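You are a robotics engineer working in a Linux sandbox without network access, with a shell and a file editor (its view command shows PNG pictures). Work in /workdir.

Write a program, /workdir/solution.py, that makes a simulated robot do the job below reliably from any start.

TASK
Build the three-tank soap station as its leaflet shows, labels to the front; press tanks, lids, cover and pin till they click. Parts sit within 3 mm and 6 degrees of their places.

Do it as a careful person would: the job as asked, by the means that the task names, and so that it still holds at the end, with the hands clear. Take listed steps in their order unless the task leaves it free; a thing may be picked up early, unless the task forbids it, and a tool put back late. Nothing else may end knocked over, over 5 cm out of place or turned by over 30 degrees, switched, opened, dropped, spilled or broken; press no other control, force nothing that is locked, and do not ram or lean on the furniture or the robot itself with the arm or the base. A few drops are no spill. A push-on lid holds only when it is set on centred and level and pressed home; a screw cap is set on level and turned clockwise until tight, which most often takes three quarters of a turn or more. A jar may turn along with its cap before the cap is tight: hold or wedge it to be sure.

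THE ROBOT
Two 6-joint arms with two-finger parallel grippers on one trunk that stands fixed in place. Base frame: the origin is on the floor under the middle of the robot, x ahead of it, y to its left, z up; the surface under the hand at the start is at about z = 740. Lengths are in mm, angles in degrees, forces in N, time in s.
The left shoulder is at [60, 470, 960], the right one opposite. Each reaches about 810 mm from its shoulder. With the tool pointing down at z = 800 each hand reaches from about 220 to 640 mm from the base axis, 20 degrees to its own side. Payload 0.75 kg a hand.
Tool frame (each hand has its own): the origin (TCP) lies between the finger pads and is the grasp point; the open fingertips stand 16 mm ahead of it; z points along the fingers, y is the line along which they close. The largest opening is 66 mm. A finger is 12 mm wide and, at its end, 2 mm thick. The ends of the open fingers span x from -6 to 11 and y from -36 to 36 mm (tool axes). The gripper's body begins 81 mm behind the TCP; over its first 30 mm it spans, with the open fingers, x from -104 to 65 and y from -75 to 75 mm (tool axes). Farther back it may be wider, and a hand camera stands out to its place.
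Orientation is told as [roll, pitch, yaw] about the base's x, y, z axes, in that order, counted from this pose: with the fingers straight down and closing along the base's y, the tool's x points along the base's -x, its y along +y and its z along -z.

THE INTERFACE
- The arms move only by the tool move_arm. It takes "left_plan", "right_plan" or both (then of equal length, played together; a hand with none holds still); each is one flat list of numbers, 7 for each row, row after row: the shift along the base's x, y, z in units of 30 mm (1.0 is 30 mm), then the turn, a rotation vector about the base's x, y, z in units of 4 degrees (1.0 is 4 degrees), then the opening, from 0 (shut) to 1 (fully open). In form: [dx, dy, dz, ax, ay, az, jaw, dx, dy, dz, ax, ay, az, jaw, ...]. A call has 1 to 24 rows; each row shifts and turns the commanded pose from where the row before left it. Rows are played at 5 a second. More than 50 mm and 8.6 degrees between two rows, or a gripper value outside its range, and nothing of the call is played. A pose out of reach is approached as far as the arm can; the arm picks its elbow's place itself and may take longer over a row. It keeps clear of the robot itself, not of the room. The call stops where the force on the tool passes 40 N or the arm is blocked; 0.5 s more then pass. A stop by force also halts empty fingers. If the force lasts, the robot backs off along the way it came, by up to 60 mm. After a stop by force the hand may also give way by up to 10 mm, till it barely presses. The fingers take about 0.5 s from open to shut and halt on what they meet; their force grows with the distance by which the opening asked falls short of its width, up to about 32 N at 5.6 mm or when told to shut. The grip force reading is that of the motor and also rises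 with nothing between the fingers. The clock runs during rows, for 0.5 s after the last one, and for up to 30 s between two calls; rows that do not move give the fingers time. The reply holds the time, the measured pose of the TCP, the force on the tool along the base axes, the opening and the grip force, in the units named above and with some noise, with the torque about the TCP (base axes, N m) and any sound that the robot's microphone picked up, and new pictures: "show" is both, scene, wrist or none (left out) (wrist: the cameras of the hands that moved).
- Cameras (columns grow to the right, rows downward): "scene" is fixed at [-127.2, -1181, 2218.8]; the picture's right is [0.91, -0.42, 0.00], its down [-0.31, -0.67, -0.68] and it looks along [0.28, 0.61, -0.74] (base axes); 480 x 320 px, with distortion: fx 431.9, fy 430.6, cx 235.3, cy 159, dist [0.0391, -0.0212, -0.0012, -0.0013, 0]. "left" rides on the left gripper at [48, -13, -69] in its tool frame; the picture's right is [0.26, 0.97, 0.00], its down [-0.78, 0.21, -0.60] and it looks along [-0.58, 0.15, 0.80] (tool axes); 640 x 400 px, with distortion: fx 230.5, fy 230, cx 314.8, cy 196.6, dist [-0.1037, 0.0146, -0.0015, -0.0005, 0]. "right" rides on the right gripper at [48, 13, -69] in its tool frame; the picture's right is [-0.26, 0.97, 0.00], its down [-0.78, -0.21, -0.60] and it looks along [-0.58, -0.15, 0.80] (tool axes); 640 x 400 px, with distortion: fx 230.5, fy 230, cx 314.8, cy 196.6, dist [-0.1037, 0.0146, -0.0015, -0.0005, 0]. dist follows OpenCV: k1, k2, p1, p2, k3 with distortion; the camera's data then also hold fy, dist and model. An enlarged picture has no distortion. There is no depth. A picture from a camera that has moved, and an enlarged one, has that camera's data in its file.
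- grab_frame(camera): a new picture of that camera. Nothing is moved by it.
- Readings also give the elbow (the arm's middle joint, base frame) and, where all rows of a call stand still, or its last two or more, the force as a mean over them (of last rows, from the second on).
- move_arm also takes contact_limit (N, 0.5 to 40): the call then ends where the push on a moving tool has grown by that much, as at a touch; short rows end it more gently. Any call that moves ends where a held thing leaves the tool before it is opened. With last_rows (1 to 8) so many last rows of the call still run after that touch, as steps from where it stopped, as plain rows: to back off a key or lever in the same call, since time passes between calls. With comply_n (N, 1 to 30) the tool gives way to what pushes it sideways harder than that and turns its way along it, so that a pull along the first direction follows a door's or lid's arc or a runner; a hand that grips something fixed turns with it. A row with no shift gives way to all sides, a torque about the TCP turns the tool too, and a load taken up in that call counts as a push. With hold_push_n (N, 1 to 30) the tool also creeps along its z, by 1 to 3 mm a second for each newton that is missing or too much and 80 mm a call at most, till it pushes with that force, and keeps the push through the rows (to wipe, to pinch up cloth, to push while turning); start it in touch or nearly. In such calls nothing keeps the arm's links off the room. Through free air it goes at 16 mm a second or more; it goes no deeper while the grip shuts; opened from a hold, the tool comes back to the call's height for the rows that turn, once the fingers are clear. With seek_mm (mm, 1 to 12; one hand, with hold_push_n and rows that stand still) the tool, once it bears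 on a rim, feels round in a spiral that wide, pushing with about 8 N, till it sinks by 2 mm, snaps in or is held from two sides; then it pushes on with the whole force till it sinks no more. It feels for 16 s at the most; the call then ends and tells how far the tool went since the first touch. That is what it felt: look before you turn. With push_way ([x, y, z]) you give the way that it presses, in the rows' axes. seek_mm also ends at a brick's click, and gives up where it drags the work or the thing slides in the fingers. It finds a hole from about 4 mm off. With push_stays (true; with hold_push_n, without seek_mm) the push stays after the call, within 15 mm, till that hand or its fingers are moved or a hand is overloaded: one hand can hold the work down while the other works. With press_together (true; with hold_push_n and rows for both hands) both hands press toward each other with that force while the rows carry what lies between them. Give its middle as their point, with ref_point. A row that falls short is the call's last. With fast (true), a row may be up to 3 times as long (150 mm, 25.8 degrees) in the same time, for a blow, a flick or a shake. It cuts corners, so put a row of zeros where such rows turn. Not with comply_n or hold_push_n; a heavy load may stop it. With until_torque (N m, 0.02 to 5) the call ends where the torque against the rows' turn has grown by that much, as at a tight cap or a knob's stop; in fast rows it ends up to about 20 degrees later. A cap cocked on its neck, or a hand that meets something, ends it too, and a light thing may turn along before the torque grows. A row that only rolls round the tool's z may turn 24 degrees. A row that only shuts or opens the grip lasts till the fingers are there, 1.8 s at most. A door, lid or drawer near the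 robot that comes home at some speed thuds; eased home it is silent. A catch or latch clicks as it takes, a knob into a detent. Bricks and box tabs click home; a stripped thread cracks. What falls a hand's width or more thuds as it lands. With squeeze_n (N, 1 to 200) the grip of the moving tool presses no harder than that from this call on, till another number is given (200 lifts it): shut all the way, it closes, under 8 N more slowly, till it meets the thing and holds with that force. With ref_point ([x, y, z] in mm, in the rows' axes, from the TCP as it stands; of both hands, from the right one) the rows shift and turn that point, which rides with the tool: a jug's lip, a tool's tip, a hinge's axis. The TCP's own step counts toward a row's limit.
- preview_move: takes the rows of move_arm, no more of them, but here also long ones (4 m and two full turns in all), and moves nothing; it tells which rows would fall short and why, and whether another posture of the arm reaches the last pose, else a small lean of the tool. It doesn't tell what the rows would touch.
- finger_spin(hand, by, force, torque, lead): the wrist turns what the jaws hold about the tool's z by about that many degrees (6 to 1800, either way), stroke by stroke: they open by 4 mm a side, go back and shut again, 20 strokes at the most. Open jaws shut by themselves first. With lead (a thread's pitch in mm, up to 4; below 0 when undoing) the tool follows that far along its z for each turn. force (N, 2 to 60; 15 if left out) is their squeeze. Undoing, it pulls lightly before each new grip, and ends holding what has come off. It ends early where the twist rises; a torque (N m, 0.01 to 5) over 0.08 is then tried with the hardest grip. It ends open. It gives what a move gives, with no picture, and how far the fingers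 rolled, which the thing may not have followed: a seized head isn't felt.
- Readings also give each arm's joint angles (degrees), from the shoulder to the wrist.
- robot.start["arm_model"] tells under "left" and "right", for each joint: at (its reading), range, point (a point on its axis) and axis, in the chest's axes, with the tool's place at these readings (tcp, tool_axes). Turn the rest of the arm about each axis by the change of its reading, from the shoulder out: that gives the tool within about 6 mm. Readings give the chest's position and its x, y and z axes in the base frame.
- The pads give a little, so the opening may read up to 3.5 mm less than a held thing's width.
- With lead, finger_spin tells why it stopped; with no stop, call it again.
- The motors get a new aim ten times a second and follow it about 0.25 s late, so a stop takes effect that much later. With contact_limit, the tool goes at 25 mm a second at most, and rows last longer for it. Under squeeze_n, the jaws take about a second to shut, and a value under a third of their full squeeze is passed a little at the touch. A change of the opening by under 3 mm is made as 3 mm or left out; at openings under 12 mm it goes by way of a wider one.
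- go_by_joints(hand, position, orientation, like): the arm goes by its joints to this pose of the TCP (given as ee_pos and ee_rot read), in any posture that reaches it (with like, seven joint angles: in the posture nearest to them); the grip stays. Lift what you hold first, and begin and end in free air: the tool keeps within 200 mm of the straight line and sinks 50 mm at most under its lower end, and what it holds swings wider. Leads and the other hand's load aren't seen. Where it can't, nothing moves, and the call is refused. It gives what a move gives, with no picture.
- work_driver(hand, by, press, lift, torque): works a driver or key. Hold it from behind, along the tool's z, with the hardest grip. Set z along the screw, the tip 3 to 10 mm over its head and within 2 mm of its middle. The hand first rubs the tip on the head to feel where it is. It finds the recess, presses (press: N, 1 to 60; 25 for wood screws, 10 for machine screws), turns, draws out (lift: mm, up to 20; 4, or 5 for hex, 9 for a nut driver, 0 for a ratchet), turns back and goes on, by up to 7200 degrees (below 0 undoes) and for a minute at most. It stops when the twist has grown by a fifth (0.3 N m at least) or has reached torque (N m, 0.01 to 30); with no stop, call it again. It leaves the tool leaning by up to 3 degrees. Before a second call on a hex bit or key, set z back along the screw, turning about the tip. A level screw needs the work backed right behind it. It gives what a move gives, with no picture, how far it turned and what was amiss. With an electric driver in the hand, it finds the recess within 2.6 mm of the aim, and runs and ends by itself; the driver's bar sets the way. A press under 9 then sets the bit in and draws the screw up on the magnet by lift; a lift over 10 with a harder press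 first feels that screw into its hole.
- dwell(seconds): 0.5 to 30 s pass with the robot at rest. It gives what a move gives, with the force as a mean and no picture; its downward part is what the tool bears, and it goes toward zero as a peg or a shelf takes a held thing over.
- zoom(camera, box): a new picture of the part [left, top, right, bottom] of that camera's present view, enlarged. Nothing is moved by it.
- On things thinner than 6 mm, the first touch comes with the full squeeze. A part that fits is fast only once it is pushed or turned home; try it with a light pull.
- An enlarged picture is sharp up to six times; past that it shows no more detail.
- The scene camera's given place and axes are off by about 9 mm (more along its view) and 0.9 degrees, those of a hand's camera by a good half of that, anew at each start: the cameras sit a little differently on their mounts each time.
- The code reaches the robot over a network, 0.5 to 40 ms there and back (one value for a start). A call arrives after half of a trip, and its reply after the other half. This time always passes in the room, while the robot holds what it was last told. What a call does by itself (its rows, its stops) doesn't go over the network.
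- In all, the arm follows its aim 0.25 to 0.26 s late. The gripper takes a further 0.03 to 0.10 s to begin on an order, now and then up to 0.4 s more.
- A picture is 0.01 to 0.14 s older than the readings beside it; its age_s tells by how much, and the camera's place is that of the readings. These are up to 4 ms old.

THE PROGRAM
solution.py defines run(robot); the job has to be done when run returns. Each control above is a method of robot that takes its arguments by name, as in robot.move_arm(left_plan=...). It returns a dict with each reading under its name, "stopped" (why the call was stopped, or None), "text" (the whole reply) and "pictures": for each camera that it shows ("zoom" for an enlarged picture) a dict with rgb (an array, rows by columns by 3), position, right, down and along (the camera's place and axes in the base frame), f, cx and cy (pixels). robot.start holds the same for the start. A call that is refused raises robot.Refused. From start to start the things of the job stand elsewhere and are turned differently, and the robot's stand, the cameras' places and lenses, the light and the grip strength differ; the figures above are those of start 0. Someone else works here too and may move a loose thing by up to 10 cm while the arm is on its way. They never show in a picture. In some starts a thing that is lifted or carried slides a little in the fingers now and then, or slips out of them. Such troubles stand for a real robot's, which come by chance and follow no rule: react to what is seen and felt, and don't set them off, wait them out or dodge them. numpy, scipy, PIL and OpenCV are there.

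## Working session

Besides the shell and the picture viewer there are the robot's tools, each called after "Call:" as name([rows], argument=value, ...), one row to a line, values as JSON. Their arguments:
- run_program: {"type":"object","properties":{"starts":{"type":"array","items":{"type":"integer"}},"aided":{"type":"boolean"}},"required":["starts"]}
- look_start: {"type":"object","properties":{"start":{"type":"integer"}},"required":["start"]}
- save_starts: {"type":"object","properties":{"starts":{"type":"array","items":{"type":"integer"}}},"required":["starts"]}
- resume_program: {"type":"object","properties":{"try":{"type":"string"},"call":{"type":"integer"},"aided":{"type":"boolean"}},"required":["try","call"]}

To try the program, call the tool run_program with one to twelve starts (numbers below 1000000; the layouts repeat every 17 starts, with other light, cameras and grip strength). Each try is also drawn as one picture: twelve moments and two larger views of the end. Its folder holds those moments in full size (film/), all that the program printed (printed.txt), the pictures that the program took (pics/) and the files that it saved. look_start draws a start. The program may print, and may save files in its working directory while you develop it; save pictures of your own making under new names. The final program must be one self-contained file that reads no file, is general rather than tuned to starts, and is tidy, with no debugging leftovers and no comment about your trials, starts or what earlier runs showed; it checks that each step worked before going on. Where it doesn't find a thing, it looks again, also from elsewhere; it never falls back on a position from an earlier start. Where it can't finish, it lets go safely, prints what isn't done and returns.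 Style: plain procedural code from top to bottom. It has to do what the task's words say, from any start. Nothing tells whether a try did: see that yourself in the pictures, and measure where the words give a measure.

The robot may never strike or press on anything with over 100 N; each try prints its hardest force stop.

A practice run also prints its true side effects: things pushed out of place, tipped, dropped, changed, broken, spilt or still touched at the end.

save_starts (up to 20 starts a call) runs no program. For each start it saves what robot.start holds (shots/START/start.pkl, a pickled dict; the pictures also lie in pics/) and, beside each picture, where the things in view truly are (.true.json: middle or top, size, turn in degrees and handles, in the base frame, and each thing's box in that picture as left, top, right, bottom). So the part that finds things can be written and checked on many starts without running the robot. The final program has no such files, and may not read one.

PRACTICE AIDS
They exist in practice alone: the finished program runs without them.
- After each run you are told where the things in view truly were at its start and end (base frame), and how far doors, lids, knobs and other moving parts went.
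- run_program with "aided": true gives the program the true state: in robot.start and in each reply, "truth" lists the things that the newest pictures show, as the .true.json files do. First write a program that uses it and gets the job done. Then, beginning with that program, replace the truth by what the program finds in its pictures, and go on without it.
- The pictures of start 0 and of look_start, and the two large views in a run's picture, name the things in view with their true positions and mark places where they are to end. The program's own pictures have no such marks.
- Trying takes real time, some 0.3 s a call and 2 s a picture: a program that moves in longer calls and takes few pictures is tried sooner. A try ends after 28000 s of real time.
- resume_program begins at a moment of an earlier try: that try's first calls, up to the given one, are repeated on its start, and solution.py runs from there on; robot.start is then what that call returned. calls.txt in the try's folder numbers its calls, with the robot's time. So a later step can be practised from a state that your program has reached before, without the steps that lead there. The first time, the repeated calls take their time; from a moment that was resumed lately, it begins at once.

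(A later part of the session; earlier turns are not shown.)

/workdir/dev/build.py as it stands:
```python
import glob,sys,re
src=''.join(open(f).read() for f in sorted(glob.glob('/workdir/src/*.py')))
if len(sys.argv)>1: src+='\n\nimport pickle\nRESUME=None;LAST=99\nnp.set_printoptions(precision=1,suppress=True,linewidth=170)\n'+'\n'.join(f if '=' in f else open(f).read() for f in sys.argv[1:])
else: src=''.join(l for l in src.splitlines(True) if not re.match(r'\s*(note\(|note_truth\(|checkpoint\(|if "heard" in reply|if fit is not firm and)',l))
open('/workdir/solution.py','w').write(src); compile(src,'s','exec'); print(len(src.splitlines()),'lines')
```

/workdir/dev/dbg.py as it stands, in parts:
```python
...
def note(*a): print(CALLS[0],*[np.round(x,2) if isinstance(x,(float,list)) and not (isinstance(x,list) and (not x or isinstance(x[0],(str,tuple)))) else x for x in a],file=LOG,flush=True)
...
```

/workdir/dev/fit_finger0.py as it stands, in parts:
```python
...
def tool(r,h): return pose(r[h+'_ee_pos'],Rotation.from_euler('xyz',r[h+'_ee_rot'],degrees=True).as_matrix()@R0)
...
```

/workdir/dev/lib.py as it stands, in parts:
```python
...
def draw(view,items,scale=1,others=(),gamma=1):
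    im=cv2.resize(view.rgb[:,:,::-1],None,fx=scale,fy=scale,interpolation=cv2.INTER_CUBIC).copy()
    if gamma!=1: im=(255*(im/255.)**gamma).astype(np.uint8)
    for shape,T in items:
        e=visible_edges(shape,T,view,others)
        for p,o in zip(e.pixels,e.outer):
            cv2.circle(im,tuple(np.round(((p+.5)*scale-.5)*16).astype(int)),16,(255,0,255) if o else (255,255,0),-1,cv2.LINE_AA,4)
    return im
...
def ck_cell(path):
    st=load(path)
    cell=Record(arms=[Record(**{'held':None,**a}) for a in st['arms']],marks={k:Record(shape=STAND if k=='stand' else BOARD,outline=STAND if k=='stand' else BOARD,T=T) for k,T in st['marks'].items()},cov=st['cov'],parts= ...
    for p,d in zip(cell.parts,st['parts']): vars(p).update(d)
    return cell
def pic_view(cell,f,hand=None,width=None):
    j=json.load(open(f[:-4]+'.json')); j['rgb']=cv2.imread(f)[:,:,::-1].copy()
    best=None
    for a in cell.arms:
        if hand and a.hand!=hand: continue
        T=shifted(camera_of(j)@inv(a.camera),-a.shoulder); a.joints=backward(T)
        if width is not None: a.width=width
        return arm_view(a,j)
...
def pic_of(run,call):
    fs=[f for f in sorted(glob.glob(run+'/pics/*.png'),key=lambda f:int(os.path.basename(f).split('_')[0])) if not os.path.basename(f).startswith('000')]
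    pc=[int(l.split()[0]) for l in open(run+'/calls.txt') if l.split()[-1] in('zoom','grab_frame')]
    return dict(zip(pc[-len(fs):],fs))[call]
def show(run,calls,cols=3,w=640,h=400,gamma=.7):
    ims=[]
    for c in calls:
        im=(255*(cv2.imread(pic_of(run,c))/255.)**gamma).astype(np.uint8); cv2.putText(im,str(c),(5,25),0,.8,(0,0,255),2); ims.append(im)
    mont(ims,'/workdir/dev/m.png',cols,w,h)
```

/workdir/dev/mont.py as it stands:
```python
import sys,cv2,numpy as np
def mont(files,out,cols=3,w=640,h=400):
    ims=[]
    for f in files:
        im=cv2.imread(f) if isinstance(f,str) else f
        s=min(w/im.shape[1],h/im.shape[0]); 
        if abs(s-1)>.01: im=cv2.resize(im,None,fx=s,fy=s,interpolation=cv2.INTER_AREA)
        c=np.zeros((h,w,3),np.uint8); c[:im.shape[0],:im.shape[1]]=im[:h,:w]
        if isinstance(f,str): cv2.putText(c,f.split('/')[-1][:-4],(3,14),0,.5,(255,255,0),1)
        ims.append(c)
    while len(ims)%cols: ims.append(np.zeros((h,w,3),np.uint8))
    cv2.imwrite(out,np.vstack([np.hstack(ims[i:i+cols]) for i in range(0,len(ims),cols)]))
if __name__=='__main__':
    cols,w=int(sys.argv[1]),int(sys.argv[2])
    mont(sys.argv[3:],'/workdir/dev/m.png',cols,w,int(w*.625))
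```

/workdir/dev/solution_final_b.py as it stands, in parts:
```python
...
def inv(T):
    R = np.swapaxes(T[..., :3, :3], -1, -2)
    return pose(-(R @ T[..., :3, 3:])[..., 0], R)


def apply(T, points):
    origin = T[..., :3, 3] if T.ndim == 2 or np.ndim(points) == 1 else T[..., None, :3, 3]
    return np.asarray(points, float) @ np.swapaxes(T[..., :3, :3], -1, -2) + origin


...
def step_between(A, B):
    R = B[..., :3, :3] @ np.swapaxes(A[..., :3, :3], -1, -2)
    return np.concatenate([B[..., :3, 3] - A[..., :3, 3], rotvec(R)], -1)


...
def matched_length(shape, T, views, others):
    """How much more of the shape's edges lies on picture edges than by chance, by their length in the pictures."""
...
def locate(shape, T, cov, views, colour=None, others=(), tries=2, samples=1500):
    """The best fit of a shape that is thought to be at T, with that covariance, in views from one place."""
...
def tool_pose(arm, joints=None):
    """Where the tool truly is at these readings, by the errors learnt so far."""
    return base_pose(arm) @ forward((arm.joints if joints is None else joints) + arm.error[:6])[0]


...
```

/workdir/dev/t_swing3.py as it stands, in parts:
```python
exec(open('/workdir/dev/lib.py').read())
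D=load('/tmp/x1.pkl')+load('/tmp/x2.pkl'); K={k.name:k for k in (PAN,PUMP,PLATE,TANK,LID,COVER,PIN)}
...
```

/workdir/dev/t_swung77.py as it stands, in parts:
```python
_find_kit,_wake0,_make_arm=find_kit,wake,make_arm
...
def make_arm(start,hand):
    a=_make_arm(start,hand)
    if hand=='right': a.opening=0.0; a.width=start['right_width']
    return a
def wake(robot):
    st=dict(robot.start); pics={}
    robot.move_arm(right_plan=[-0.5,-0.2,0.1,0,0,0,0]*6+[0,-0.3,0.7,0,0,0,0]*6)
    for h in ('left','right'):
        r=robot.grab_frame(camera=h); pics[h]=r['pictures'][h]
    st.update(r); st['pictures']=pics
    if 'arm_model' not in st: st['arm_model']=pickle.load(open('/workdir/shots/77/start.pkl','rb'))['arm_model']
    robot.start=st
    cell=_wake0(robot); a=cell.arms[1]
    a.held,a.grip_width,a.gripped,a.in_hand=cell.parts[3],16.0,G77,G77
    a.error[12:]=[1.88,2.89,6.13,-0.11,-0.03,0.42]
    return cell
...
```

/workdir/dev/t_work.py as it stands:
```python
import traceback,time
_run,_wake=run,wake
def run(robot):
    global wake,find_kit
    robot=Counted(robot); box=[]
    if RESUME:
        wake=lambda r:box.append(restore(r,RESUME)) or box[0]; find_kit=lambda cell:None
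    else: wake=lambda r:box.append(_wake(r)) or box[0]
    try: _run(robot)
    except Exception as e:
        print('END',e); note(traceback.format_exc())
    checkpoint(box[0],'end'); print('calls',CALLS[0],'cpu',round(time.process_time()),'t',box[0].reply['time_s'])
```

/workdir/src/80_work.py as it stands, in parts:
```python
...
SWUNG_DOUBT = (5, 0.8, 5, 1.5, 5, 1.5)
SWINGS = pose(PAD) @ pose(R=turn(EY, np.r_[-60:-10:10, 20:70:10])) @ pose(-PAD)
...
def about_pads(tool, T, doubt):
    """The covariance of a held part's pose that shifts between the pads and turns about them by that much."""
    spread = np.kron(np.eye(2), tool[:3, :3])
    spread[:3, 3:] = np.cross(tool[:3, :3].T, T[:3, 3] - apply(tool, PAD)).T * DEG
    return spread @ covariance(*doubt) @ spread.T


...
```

View /workdir/runs/048_start77/film.png

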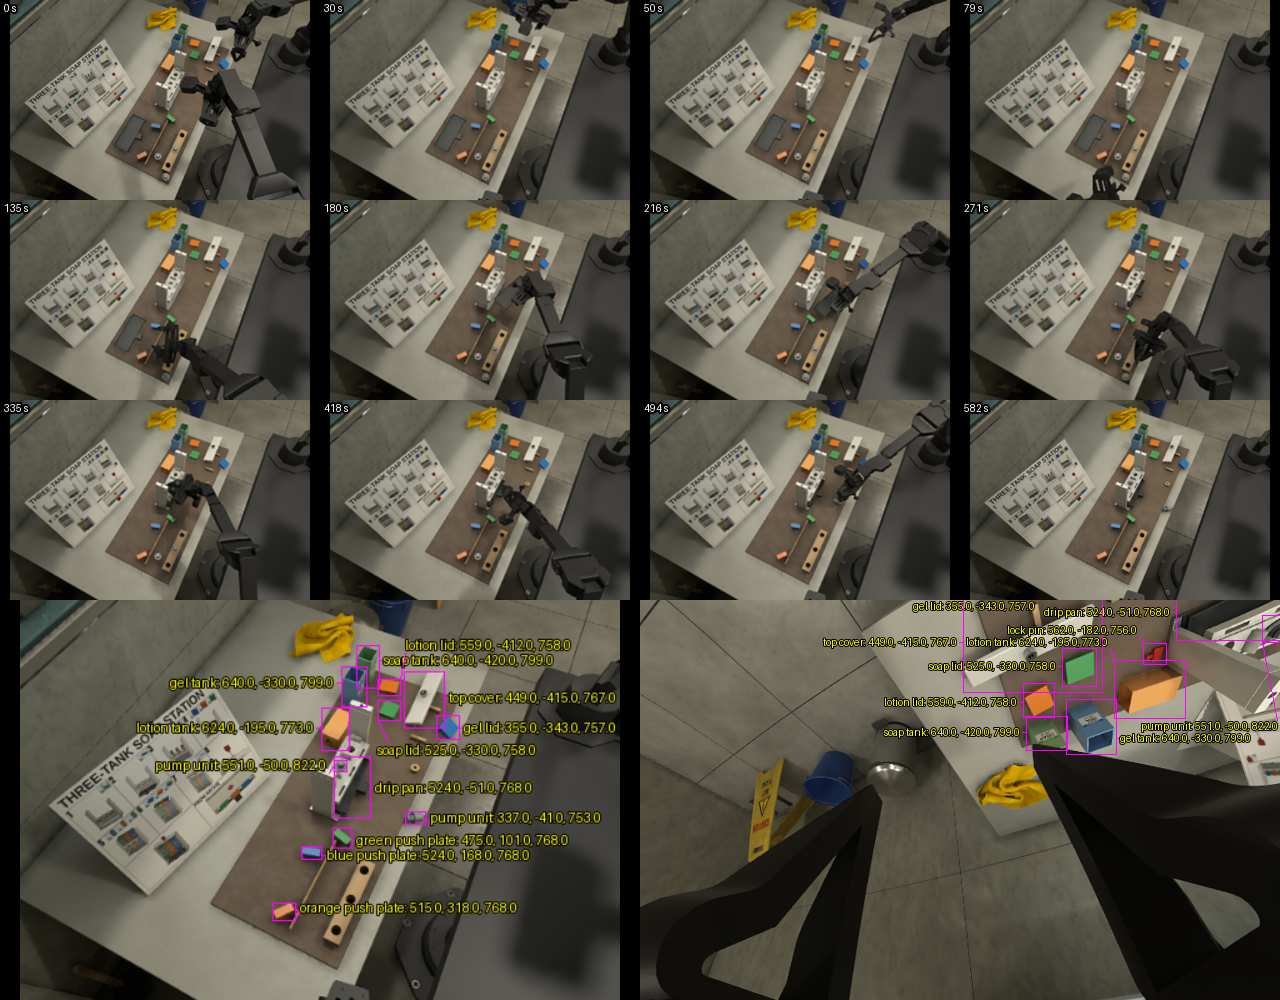

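```bash
cd /workdir; ls runs/048_start77/pics/*.png | tail -12; python3 - <<'EOF'
exec(open('/workdir/dev/lib.py').read())
fs=sorted(glob.glob('/workdir/runs/048_start77/pics/*.png'))[-8:]
ims=[]
for f in fs:
    im=(255*(cv2.imread(f)/255.)**.7).astype(np.uint8); cv2.putText(im,os.path.basename(f),(5,25),0,.8,(0,0,255),2); ims.append(im)
mont(ims,'/workdir/dev/m.png',3,520,325)
EOF
cat src/45_calib.py
```

```text
runs/048_start77/pics/358_zoom.png
runs/048_start77/pics/360_left.png
runs/048_start77/pics/361_right.png
runs/048_start77/pics/363_left.png
runs/048_start77/pics/365_right.png
runs/048_start77/pics/369_right.png
runs/048_start77/pics/374_right.png
runs/048_start77/pics/381_right.png
runs/048_start77/pics/386_right.png


# ----------------------------------------------------------------------------
# Learning the robot's errors while it works: one Kalman filter over each arm's
# joint offsets, base and camera mount, and the places of stand and board
# ----------------------------------------------------------------------------

ARM_DOUBT = (0.7, 0.7, 1, 2.5, 2.5, 2.5, 4, 4, 5, 0.4, 0.4, 0.4, 4.5, 3.6, 5.5, 0.35, 0.35, 0.35)
ARM_DRIFT = (0.01, 0.02, 0.02, 0.03, 0.03, 0.03, 0.1, 0.1, 0.1, 0, 0, 0, 0, 0, 0, 0, 0, 0)
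UNMODELLED = covariance(0.3, 0.3, 0.3, 0.06, 0.06, 0.06)
ARM_SLOTS = {"left": slice(0, 18), "right": slice(18, 36)}
MARK_SLOTS = {"stand": slice(36, 39), "board": slice(39, 42)}
ON_PLANE = np.eye(6)[:, [0, 1, 5]]


def camera_pose(arm, joints, error=None):
    error = arm.error if error is None else error
    return (stepped(pose(arm.shoulder), error[..., 6:12]) @ forward(joints + error[..., :6])[0]
            @ stepped(arm.camera, error[..., 12:]))


def arm_view(arm, picture):
    arm.joints = joints_near(arm.joints, shifted(camera_of(picture) @ inv(arm.camera), -arm.shoulder))
    fingers = finger_blockers(inv(stepped(arm.camera, arm.error[12:])), arm.width)
    view = make_view(picture, camera_pose(arm, arm.joints), arm.cast, fingers)
    view.arm, view.joints = arm, arm.joints
    return view


def refresh(views):
    for view in views:
        view.T = camera_pose(view.arm, view.joints)


def photograph(cell, arm):
    return arm_view(arm, cell.robot.grab_frame(camera=arm.hand)["pictures"][arm.hand])


def close_up(cell, arm, points):
    """An enlarged view round some points, or none where they are not in the picture."""
    lens, local = arm.lens, apply(inv(camera_pose(arm, arm.joints)), points)
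    flat = np.clip(local[:, :2] / np.maximum(local[:, 2:], 10), -1.6, 1.6)
    r2 = np.sum(flat ** 2, 1, keepdims=True)
    pixels = flat * (1 + lens["dist"][0] * r2 + lens["dist"][1] * r2 ** 2) * lens["f"] + [lens["cx"], lens["cy"]]
    size = np.array(np.shape(lens["rgb"])[1::-1])
    low, high = np.clip(pixels.min(0), 0, size), np.clip(pixels.max(0), 0, size)
    if np.any(high - low < 3):
        return []
    extent = size * np.clip(np.max((high - low + 24) / size), 110 / size[0], 0.8)
    corner = np.clip((low + high - extent) / 2, 0, size - extent)
    reply = cell.robot.zoom(camera=arm.hand, box=np.r_[corner, corner + extent].astype(int).tolist())
    return [arm_view(arm, reply["pictures"]["zoom"])]


def sensitivity(view, T, on_tool=False):
    """How a thing at T would seem to shift with each of the filter's values."""
    arm, H = view.arm, np.zeros((6, 42))
    errors = arm.error + 0.01 * np.eye(18)
    H[:, ARM_SLOTS[arm.hand]] = step_between(T, view.T @ inv(camera_pose(arm, view.joints, errors)) @ T).T / 0.01
    if on_tool:
        H[:, ARM_SLOTS[arm.hand]][:, :12] = 0
    return H


def move_mark(cell, name, T):
    """Corrects a mark's pose; the stand takes the fitted parts along, the board the loose ones."""
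    change, cell.marks[name].T = T @ inv(cell.marks[name].T), T
    for part in cell.parts:
        if part.T is not None and part.fitted == (name == "stand"):
            part.T = change @ part.T


def learn(cell, H, cov, T, fit):
    gain = cell.cov @ H.T @ np.linalg.inv(cov)
    change = gain @ step_between(T, fit.T)
    cell.cov = cell.cov - gain @ (cov - fit.cov) @ gain.T
    cell.cov = (cell.cov + cell.cov.T) / 2
    for arm in cell.arms:
        arm.error = arm.error + change[ARM_SLOTS[arm.hand]]
    for name, slot in MARK_SLOTS.items():
        move_mark(cell, name, stepped(cell.marks[name].T, ON_PLANE @ change[slot]))


def doubt_mark(cell, name, shift, angle):
    slot = MARK_SLOTS[name]
    cell.cov[slot, slot] += covariance(shift, shift, angle)


def sight_fingers(cell, view):
    """Learns from the empty fingers how the camera sits on the hand, trying every shift that it may have."""
    refresh([view])
    shape, T = fingers_shape(view.arm.width), tool_pose(view.arm, view.joints)
    H = sensitivity(view, T, on_tool=True)
    cov = H @ cell.cov @ H.T + covariance(0.15, 0.15, 0.15, 0.15, 0.15, 0.15)
    prior, bare = np.linalg.inv(cov), Record(**{**vars(view), "fingers": [], "cache": {}})
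    shifts = np.mgrid[-4:4.1:0.4, -4:4.1:0.4, -4:4.1:0.4].reshape(3, -1).T @ np.linalg.cholesky(cov[:3, :3]).T
    guesses = best_steps(shape, T, bare, np.c_[shifts, 0 * shifts], 3, None, (), 8)
    fits = [fit_pose(shape, guess, [bare], prior, None, (), (7, 5, 4), T) for guess in guesses]
    fit = max(fits, key=lambda fit: fit.score)
    fit.cov = np.linalg.inv(fit.info + prior)
    note("fingers", view.arm.hand, round(fit.score, 2), fit.count, step_between(T, fit.T))
    if fit.score > 0.43:
        learn(cell, H, cov, T, fit)
    return fit.score > 0.43


def sight_mark(cell, name, views, others, least=0.35):
    """Learns from the stand or the board where the camera truly is. Gives its pose as these views show it."""
    refresh(views)
    mark, slot = cell.marks[name], ARM_SLOTS[views[0].arm.hand]
    cell.cov[slot, slot] += covariance(*ARM_DRIFT)
    H = sensitivity(views[0], mark.T)
    H[:, MARK_SLOTS[name]] = ON_PLANE
    cov = H @ cell.cov @ H.T + UNMODELLED
    lost = np.trace(cov[:3, :3]) > 5 ** 2
    fit = locate(mark.outline, mark.T, cov, views, others=others, tries=4 if lost else 1, samples=5000 if lost else 500)
    note(name, views[0].arm.hand, round(fit.score, 2), fit.count, step_between(mark.T, fit.T), np.sqrt(np.diag(cov)))
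    if fit.score < least or fit.count < 60:
        return None
    from_camera = inv(views[0].T) @ fit.T
    learn(cell, H, cov, mark.T, fit)
    refresh(views)
    return views[0].T @ from_camera
```

View /workdir/dev/m.png

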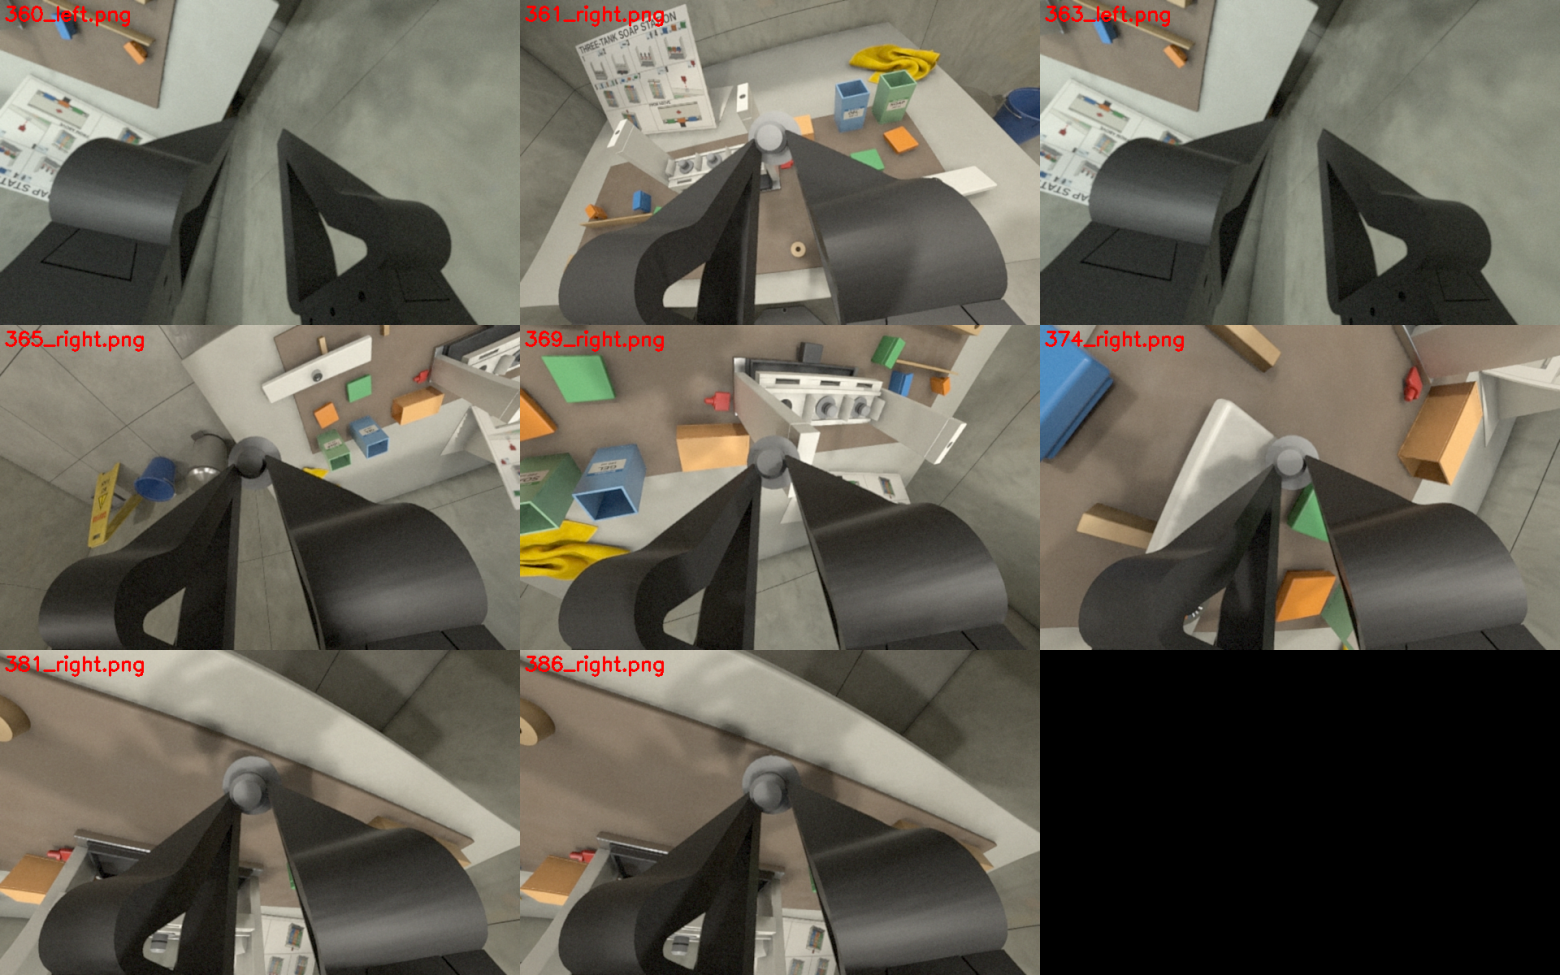

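```bash
cd /workdir; python3 - <<'EOF'
f='/workdir/dev/t_swung77.py'; s=open(f).read()
s=s.replace("    robot.move_arm(right_plan=[-0.5,-0.2,0.1,0,0,0,0]*6+[0,-0.3,0.7,0,0,0,0]*6)\n","    st.update(robot.move_arm(right_plan=[-0.5,-0.2,0.1,0,0,0,0]*6+[0,-0.3,0.7,0,0,0,0]*6+[0]*21))\n")
s=s.replace("    a=_make_arm(start,hand)\n","    a=_make_arm(start,hand); note('camera',hand,a.camera[:3,3]); assert np.linalg.norm(a.camera[:3,3]-[48,-13*a.side,-69])<6\n")
open(f,'w').write(s)
EOF
python3 dev/build.py dev/dbg.py dev/t_swung77.py dev/t_work.py
```

```text
2703 lines
```

Call:
resume_program(try="044_start77", call=320)

```text
start 77: the program ran to its end; ended at 848 s after 148 calls; force stops 0; side effects: none; picture: runs/049_start77/film.png
truly, at the start (base frame, mm): drip pan middle [609.0, 240.0, 758.0], turned -90.0 degrees; pump unit middle [450.0, 291.0, 776.0], turned 49.0 degrees; green push plate middle [475.0, 101.0, 768.0], turned -15.0 degrees; pump unit middle [395.0, 230.0, 778.0], turned -90.0 degrees; orange push plate middle [515.0, 318.0, 768.0], turned 52.0 degrees; pump unit middle [383.0, 352.0, 776.0], turned -44.0 degrees; blue push plate middle [524.0, 168.0, 768.0], turned 16.0 degrees; soap tank middle [640.0, -420.0, 799.0], turned -90.0 degrees; soap lid middle [525.0, -330.0, 758.0], turned -90.0 degrees; lotion tank middle [624.0, -195.0, 773.0], turned -3.0 degrees; lotion lid middle [559.0, -412.0, 758.0], turned -170.0 degrees; gel tank middle [640.0, -330.0, 799.0], turned -90.0 degrees; gel lid middle [356.0, -344.0, 758.0], turned -101.0 degrees; top cover middle [445.0, -416.0, 768.0], turned -87.0 degrees; lock pin middle [562.0, -182.0, 756.0], turned 172.0 degrees; tank stand middle [545.0, -50.0,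 850.0], turned -90.0 degrees
truly, at the end (base frame, mm): drip pan middle [529.0, -50.0, 768.0], turned -90.0 degrees; pump unit middle [550.0, -110.0, 822.0], turned 120.0 degrees; green push plate middle [475.0, 101.0, 768.0], turned -15.0 degrees; pump unit middle [550.0, -50.0, 822.0], turned -3.0 degrees; orange push plate middle [515.0, 318.0, 768.0], turned 52.0 degrees; pump unit middle [550.0, 9.0, 822.0], turned 52.0 degrees; blue push plate middle [524.0, 168.0, 768.0], turned 16.0 degrees; soap tank middle [640.0, -420.0, 799.0], turned -90.0 degrees; soap lid middle [525.0, -330.0, 758.0], turned -90.0 degrees; lotion tank middle [624.0, -195.0, 773.0], turned -3.0 degrees; lotion lid middle [559.0, -412.0, 758.0], turned -170.0 degrees; gel tank middle [640.0, -330.0, 799.0], turned -90.0 degrees; gel lid middle [356.0, -343.0, 757.0], turned -100.0 degrees; top cover middle [446.0, -416.0, 768.0], turned -88.0 degrees; lock pin middle [562.0, -182.0, 756.0], turned 172.0 degrees
the gel pump is not seen in the hand
the gel pump is not seen in the hand
Not fitted: orange push plate, green push plate, blue push plate, lotion tank, soap tank, gel tank, lotion lid, soap lid, gel lid, top cover, lock pin
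calls 148 cpu 101 t 847.8
```

```bash
cd /workdir; cut -c1-200 runs/049_start77/log.txt | grep -E "load|SWUNG|TROUBLE|put|plan|inspect|take|seat"
```

```text
68 load gel pump 0.15 245 [ 0.9  0.4  1.  -0.   0.5 -0. ] 0.16 [ 0.4  1.8 -1.7 -0.7 -3.1  0.2] 
79 load gel pump 0.15 238 [-0.3  0.  -2.6  0.  -2.1  0.1] 0.14 [ 1.   1.3 -9.6 -1.7 -8.2  2. ] 
84 load gel pump 0.14 109 [-1.8  1.1  0.7 -0.1 -0.8  0.3] 0.27 [29.1  2.3 32.6  3.2 55.1 -3.7] 
84 SWUNG 0.46 103 [20.1  1.9 30.7 -0.3 39.2 -0.1]
90 put [ 0.9  0.6 -0.4  0.4 -0.2  0. ]
102 inspect gel pump 2 0.58 151 151 -69 77
102 plan gel pump [('right', np.float64(16.0), 110, 0)]
108 take gel pump 0.56 186 [-0.7  0.8  0.5  0.   0.   1.1]
118 load gel pump 0.56 111 [-1.   1.8  1.  -0.1 -0.3 -0.3] 0.55 [-1.   2.5  0.5 -0.3 -0.7 -0.7] 
123 load gel pump 0.56 222 [-0.9  1.9  0.8 -0.  -0.3 -0.2] 0.56 [-0.7  2.4  0.3 -0.2 -0.5 -0.6] SLID
126 load gel pump 0.59 222 [ 0.2  0.2 -0.1 -0.1  0.1 -0.1] 0.58 [ 0.3  0.5 -0.2 -0.3  0.1 -0.4] 
145 seat gel pump 0.59 334 117 [ 0.4  0.4 -0.  -0.   0.1 -0.2] [-0.3 -0.1  0.2]
```

```bash
cd /workdir; ls runs/049_start77/*.pkl; cat > /tmp/t.py <<'EOF'
exec(open('/workdir/dev/lib.py').read())
run='/workdir/runs/049_start77'
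cell=ck_cell(sorted(glob.glob(run+'/ck_*.pkl'))[0]); arm=cell.arms[1]; part=cell.parts[3]; part.T=None
G=np.array([[-0.34,-0.01,0.94,-38.38],[-0.01,1,0.01,-0.39],[-0.94,0,-0.34,27.15],[0,0,0,1.]]); u,_,v=np.linalg.svd(G[:3,:3]); G[:3,:3]=u@v
ims=[]
for cs in ((67,68),(78,79),(84,)):
    views=[pic_view(cell,pic_of(run,c+320),'right',14.4) for c in cs]; tool=tool_pose(arm,views[0].joints); print(cs)
    fs=[]
    for a,S in zip([0,*np.r_[-60:-10:10, 20:70:10]],[np.eye(4),*SWINGS]):
        g=tool@S@G; f=locate(part.shape,g,about_pads(tool,g,SWUNG_DOUBT),views,None,(),3); fs.append(f)
        print('  ',a,round(f.score,2),f.count,round(f.worth),round(matched_length(part.shape,f.matched,views,())),apply(inv(tool)@f.T,(0,0,45))-apply(G,(0,0,45)),step_between(G,inv(tool)@f.T)[3:])
    ims.append(draw(views[-1],[(part.shape,max(fs,key=lambda f:f.worth).T)],gamma=.7))
    ims.append(draw(views[-1],[(part.shape,tool@arm.in_hand)],gamma=.7))
mont(ims,'/workdir/dev/m.png',2,640,400)
EOF
python3 /tmp/t.py
```

```text
runs/049_start77/ck_0094.pkl
runs/049_start77/ck_0148.pkl
(67, 68)
   0 0.2 250 -9 -57 [-3.56  0.66 11.45] [0.27 6.61 0.19]
   -60 0.17 207 -14 -25 [-14.71   0.82  11.01] [ -0.13 -62.14   0.05]
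   -50 0.15 201 -19 -51 [ 0.87  0.38 -1.21] [ -0.04 -47.89   1.38]
   -40 0.15 249 -23 -63 [ 1.07  0.72 -0.16] [ -0.24 -43.3    0.48]
   -30 0.17 270 -18 -66 [-6.17  1.19 10.02] [ -0.15 -31.81   0.26]
   -20 0.14 242 -24 -77 [-3.95  0.38  4.43] [  0.06 -20.45   0.52]
   20 0.25 192 2 -54 [-19.71   1.3    8.89] [-0.31 27.07 -1.07]
   30 0.26 192 3 -50 [-19.56   1.37   8.7 ] [-0.76 28.04 -0.83]
   40 0.12 288 -34 -134 [-0.61 -1.8  -1.43] [ 0.02 44.04  0.69]
   50 0.17 284 -19 -120 [ 3.8   1.49 -5.71] [-0.3  55.3  -0.64]
   60 0.17 278 -19 -120 [ 3.58  1.35 -5.73] [-0.91 57.23 -0.41]
(78, 79)
   0 0.18 240 -14 -74 [-3.86  1.55  8.59] [ 0.71  9.93 -0.24]
   -60 0.18 239 -15 -58 [-2.22  0.37 12.75] [  0.21 -49.67   0.04]
   -50 0.15 204 -18 -46 [-13.15   0.47  10.39] [ -0.05 -51.6   -0.23]
   -40 0.2 262 -11 -38 [-9.81  0.06 12.14] [  0.96 -25.78   3.08]
   -30 0.19 266 -14 -50 [-8.27 -0.31 10.28] [  0.41 -24.54   2.36]
   -20 0.17 268 -18 -61 [-6.2  -0.4   7.91] [  0.33 -23.04   1.7 ]
   20 0.16 240 -19 -74 [-4.62  1.14  9.37] [-0.19 13.62  0.55]
   30 0.21 198 -7 -90 [-15.23   0.64   1.48] [-0.4  26.78 -0.47]
   40 0.16 224 -18 -106 [-13.4    0.27   0.31] [ 1.06 53.1   0.38]
   50 0.16 234 -18 -94 [-14.12   0.07   1.02] [ 0.63 56.77  0.44]
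   60 0.17 254 -18 -97 [-10.48   1.52  -1.85] [ 0.5  66.12 -0.21]
(84,)
   0 0.21 148 -5 -8 [3.57 0.96 9.8 ] [ 0.09  5.95 -0.28]
   -60 0.18 124 -8 -24 [ 0.73  0.48 -2.11] [  0.37 -61.1   -2.04]
   -50 0.16 121 -10 -29 [ 0.69  0.85 -1.  ] [  0.11 -49.43  -0.6 ]
   -40 0.2 128 -5 -18 [3.91 2.17 5.69] [ -0.98 -48.54  -0.98]
   -30 0.18 138 -9 -18 [-1.62  0.88  9.74] [ -0.2  -30.53  -0.86]
   -20 0.16 131 -11 -20 [-0.59  0.64 10.27] [ -0.03 -18.51  -0.15]
   20 0.32 135 11 36 [2.61 1.45 7.4 ] [-0.03 30.92 -1.03]
   30 0.46 102 22 53 [0.98 1.74 7.31] [ 0.3  38.51 -0.6 ]
   40 0.47 102 23 54 [0.86 1.73 7.4 ] [-0.33 39.19 -0.08]
   50 0.28 140 6 14 [-1.57  1.85  3.98] [-0.08 56.62 -0.89]
   60 0.27 137 4 8 [-2.17  1.84  4.28] [-0.67 59.19 -0.3 ]
```

View /workdir/dev/m.png

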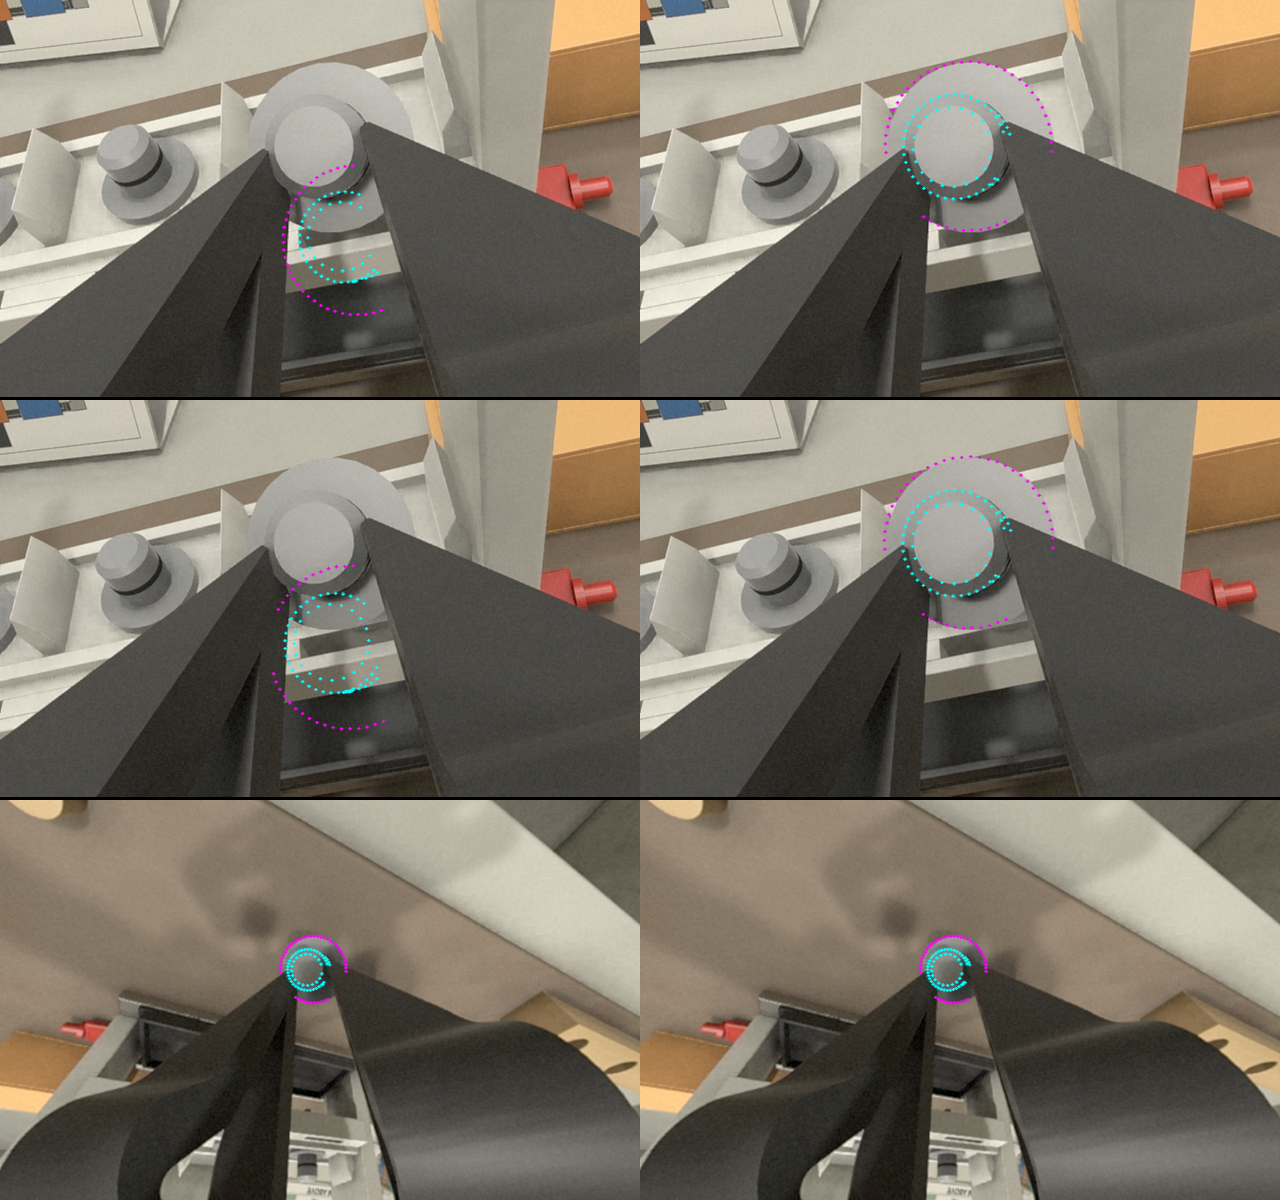

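```bash
cd /workdir; python3 dev/build.py && python3 dev/lint.py; diff dev/solution_final_b.py solution.py; cp solution.py dev/solution_final_c.py
```

```text
2579 lines
1639c1639,1640
<     """Targets, sides and distances to look from: steeply from round the part, then flatly at its far sides."""
---
>     """Targets, sides and distances to look from: steeply from round the part, then flatly at its far sides,
>     then from above, and from farther off in case there is no room near it."""
1649c1650,1651
<     return steep + (flat if part.kind is TANK else []) + [(place, EZ, near)]
---
>     far = [(place, side, 1.5 * near) for _, side, _ in steep[:2]]
>     return steep + (flat if part.kind is TANK else []) + [(place, EZ, near)] + far
1991a1994,1995
> SWUNG_DOUBT = (5, 0.8, 5, 1.5, 5, 1.5)
> SWINGS = pose(PAD) @ pose(R=turn(EY, np.r_[-60:-10:10, 20:70:10])) @ pose(-PAD)
2003a2008,2014
> def about_pads(tool, T, doubt):
>     """The covariance of a held part's pose that shifts between the pads and turns about them by that much."""
>     spread = np.kron(np.eye(2), tool[:3, :3])
>     spread[:3, 3:] = np.cross(tool[:3, :3].T, T[:3, 3] - apply(tool, PAD)).T * DEG
>     return spread @ covariance(*doubt) @ spread.T
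> 
> 
2005c2016
<     """Measures how the part sits in the hand: about as it was gripped, unless it has plainly slid.
---
>     """Measures how the part sits in the hand: about as it was gripped, unless it has plainly slid or swung round.
2011,2012c2022
<     spread = np.kron(np.eye(2), tool[:3, :3])
<     spread[:3, 3:] = np.cross(tool[:3, :3].T, T[:3, 3] - apply(tool, PAD)).T * DEG
---
>     firm_cov = about_pads(tool, T, FIRM_DOUBT)
2014,2017c2024,2036
<     doubts = [spread @ covariance(*doubt) @ spread.T for doubt in (FIRM_DOUBT, SLID_DOUBT)]
<     firm, slid = (locate(part.shape, T, doubt, views, part.tint, others, 3) for doubt in doubts)
<     change = step_between(T, slid.T)
<     has_slid = slid.worth > max(firm.worth, 0) + 0.06 * slid.count + 2
---
> 
>     def fit_near(guess, doubt):
>         return locate(part.shape, guess, about_pads(tool, guess, doubt), views, part.tint, others, 3)
> 
>     def outweighs(fit, rival, margin):
>         return fit.worth > max(rival.worth, 0) + margin * fit.count + 2
> 
>     def length(fit):
>         by_light = fit_pose(part.shape, fit.matched, views, np.linalg.inv(firm_cov), None, others, (4,))
>         return matched_length(part.shape, by_light.matched, views, others)
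> 
>     firm, slid = fit_near(T, FIRM_DOUBT), fit_near(T, SLID_DOUBT)
>     change, has_slid = step_between(T, slid.T), outweighs(slid, firm, 0.06)
2019c2038
<         has_slid |= change @ np.linalg.solve(doubts[0] + slid.cov, change) > 14
---
>         has_slid |= change @ np.linalg.solve(firm_cov + slid.cov, change) > 14
2021,2024c2040
<         by_light = [fit_pose(part.shape, fit.matched, views, np.linalg.inv(doubts[0]), None, others, (4,))
<                     for fit in (firm, slid)]
<         firm_length, slid_length = (matched_length(part.shape, fit.matched, views, others) for fit in by_light)
<         has_slid = slid_length > firm_length
---
>         has_slid = length(slid) > length(firm)
2025a2042,2044
>     if has_slid or fit.worth < 0.2 * fit.count or fit.count < 30:
>         swung = [fit_near(guess, SWUNG_DOUBT) for guess in tool @ SWINGS @ arm.gripped]
>         fit = max([fit] + [other for other in swung if outweighs(other, fit, 0.1)], key=length)
2029c2048
<     if has_slid:
---
>     if fit is not firm:
2157c2176
<     if not sight_load(cell, arm, views) and not stand_known:
---
>     if not sight_load(cell, arm, views):
2226a2246,2248
>     if gap(tool_pose(arm), tool)[1] > 15:
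>         travel(cell, arm, joints_for(arm, shifted(tool, way[0])))
>         tool, before = aim_at_seat(cell, arm, seat, True), arm.in_hand
```

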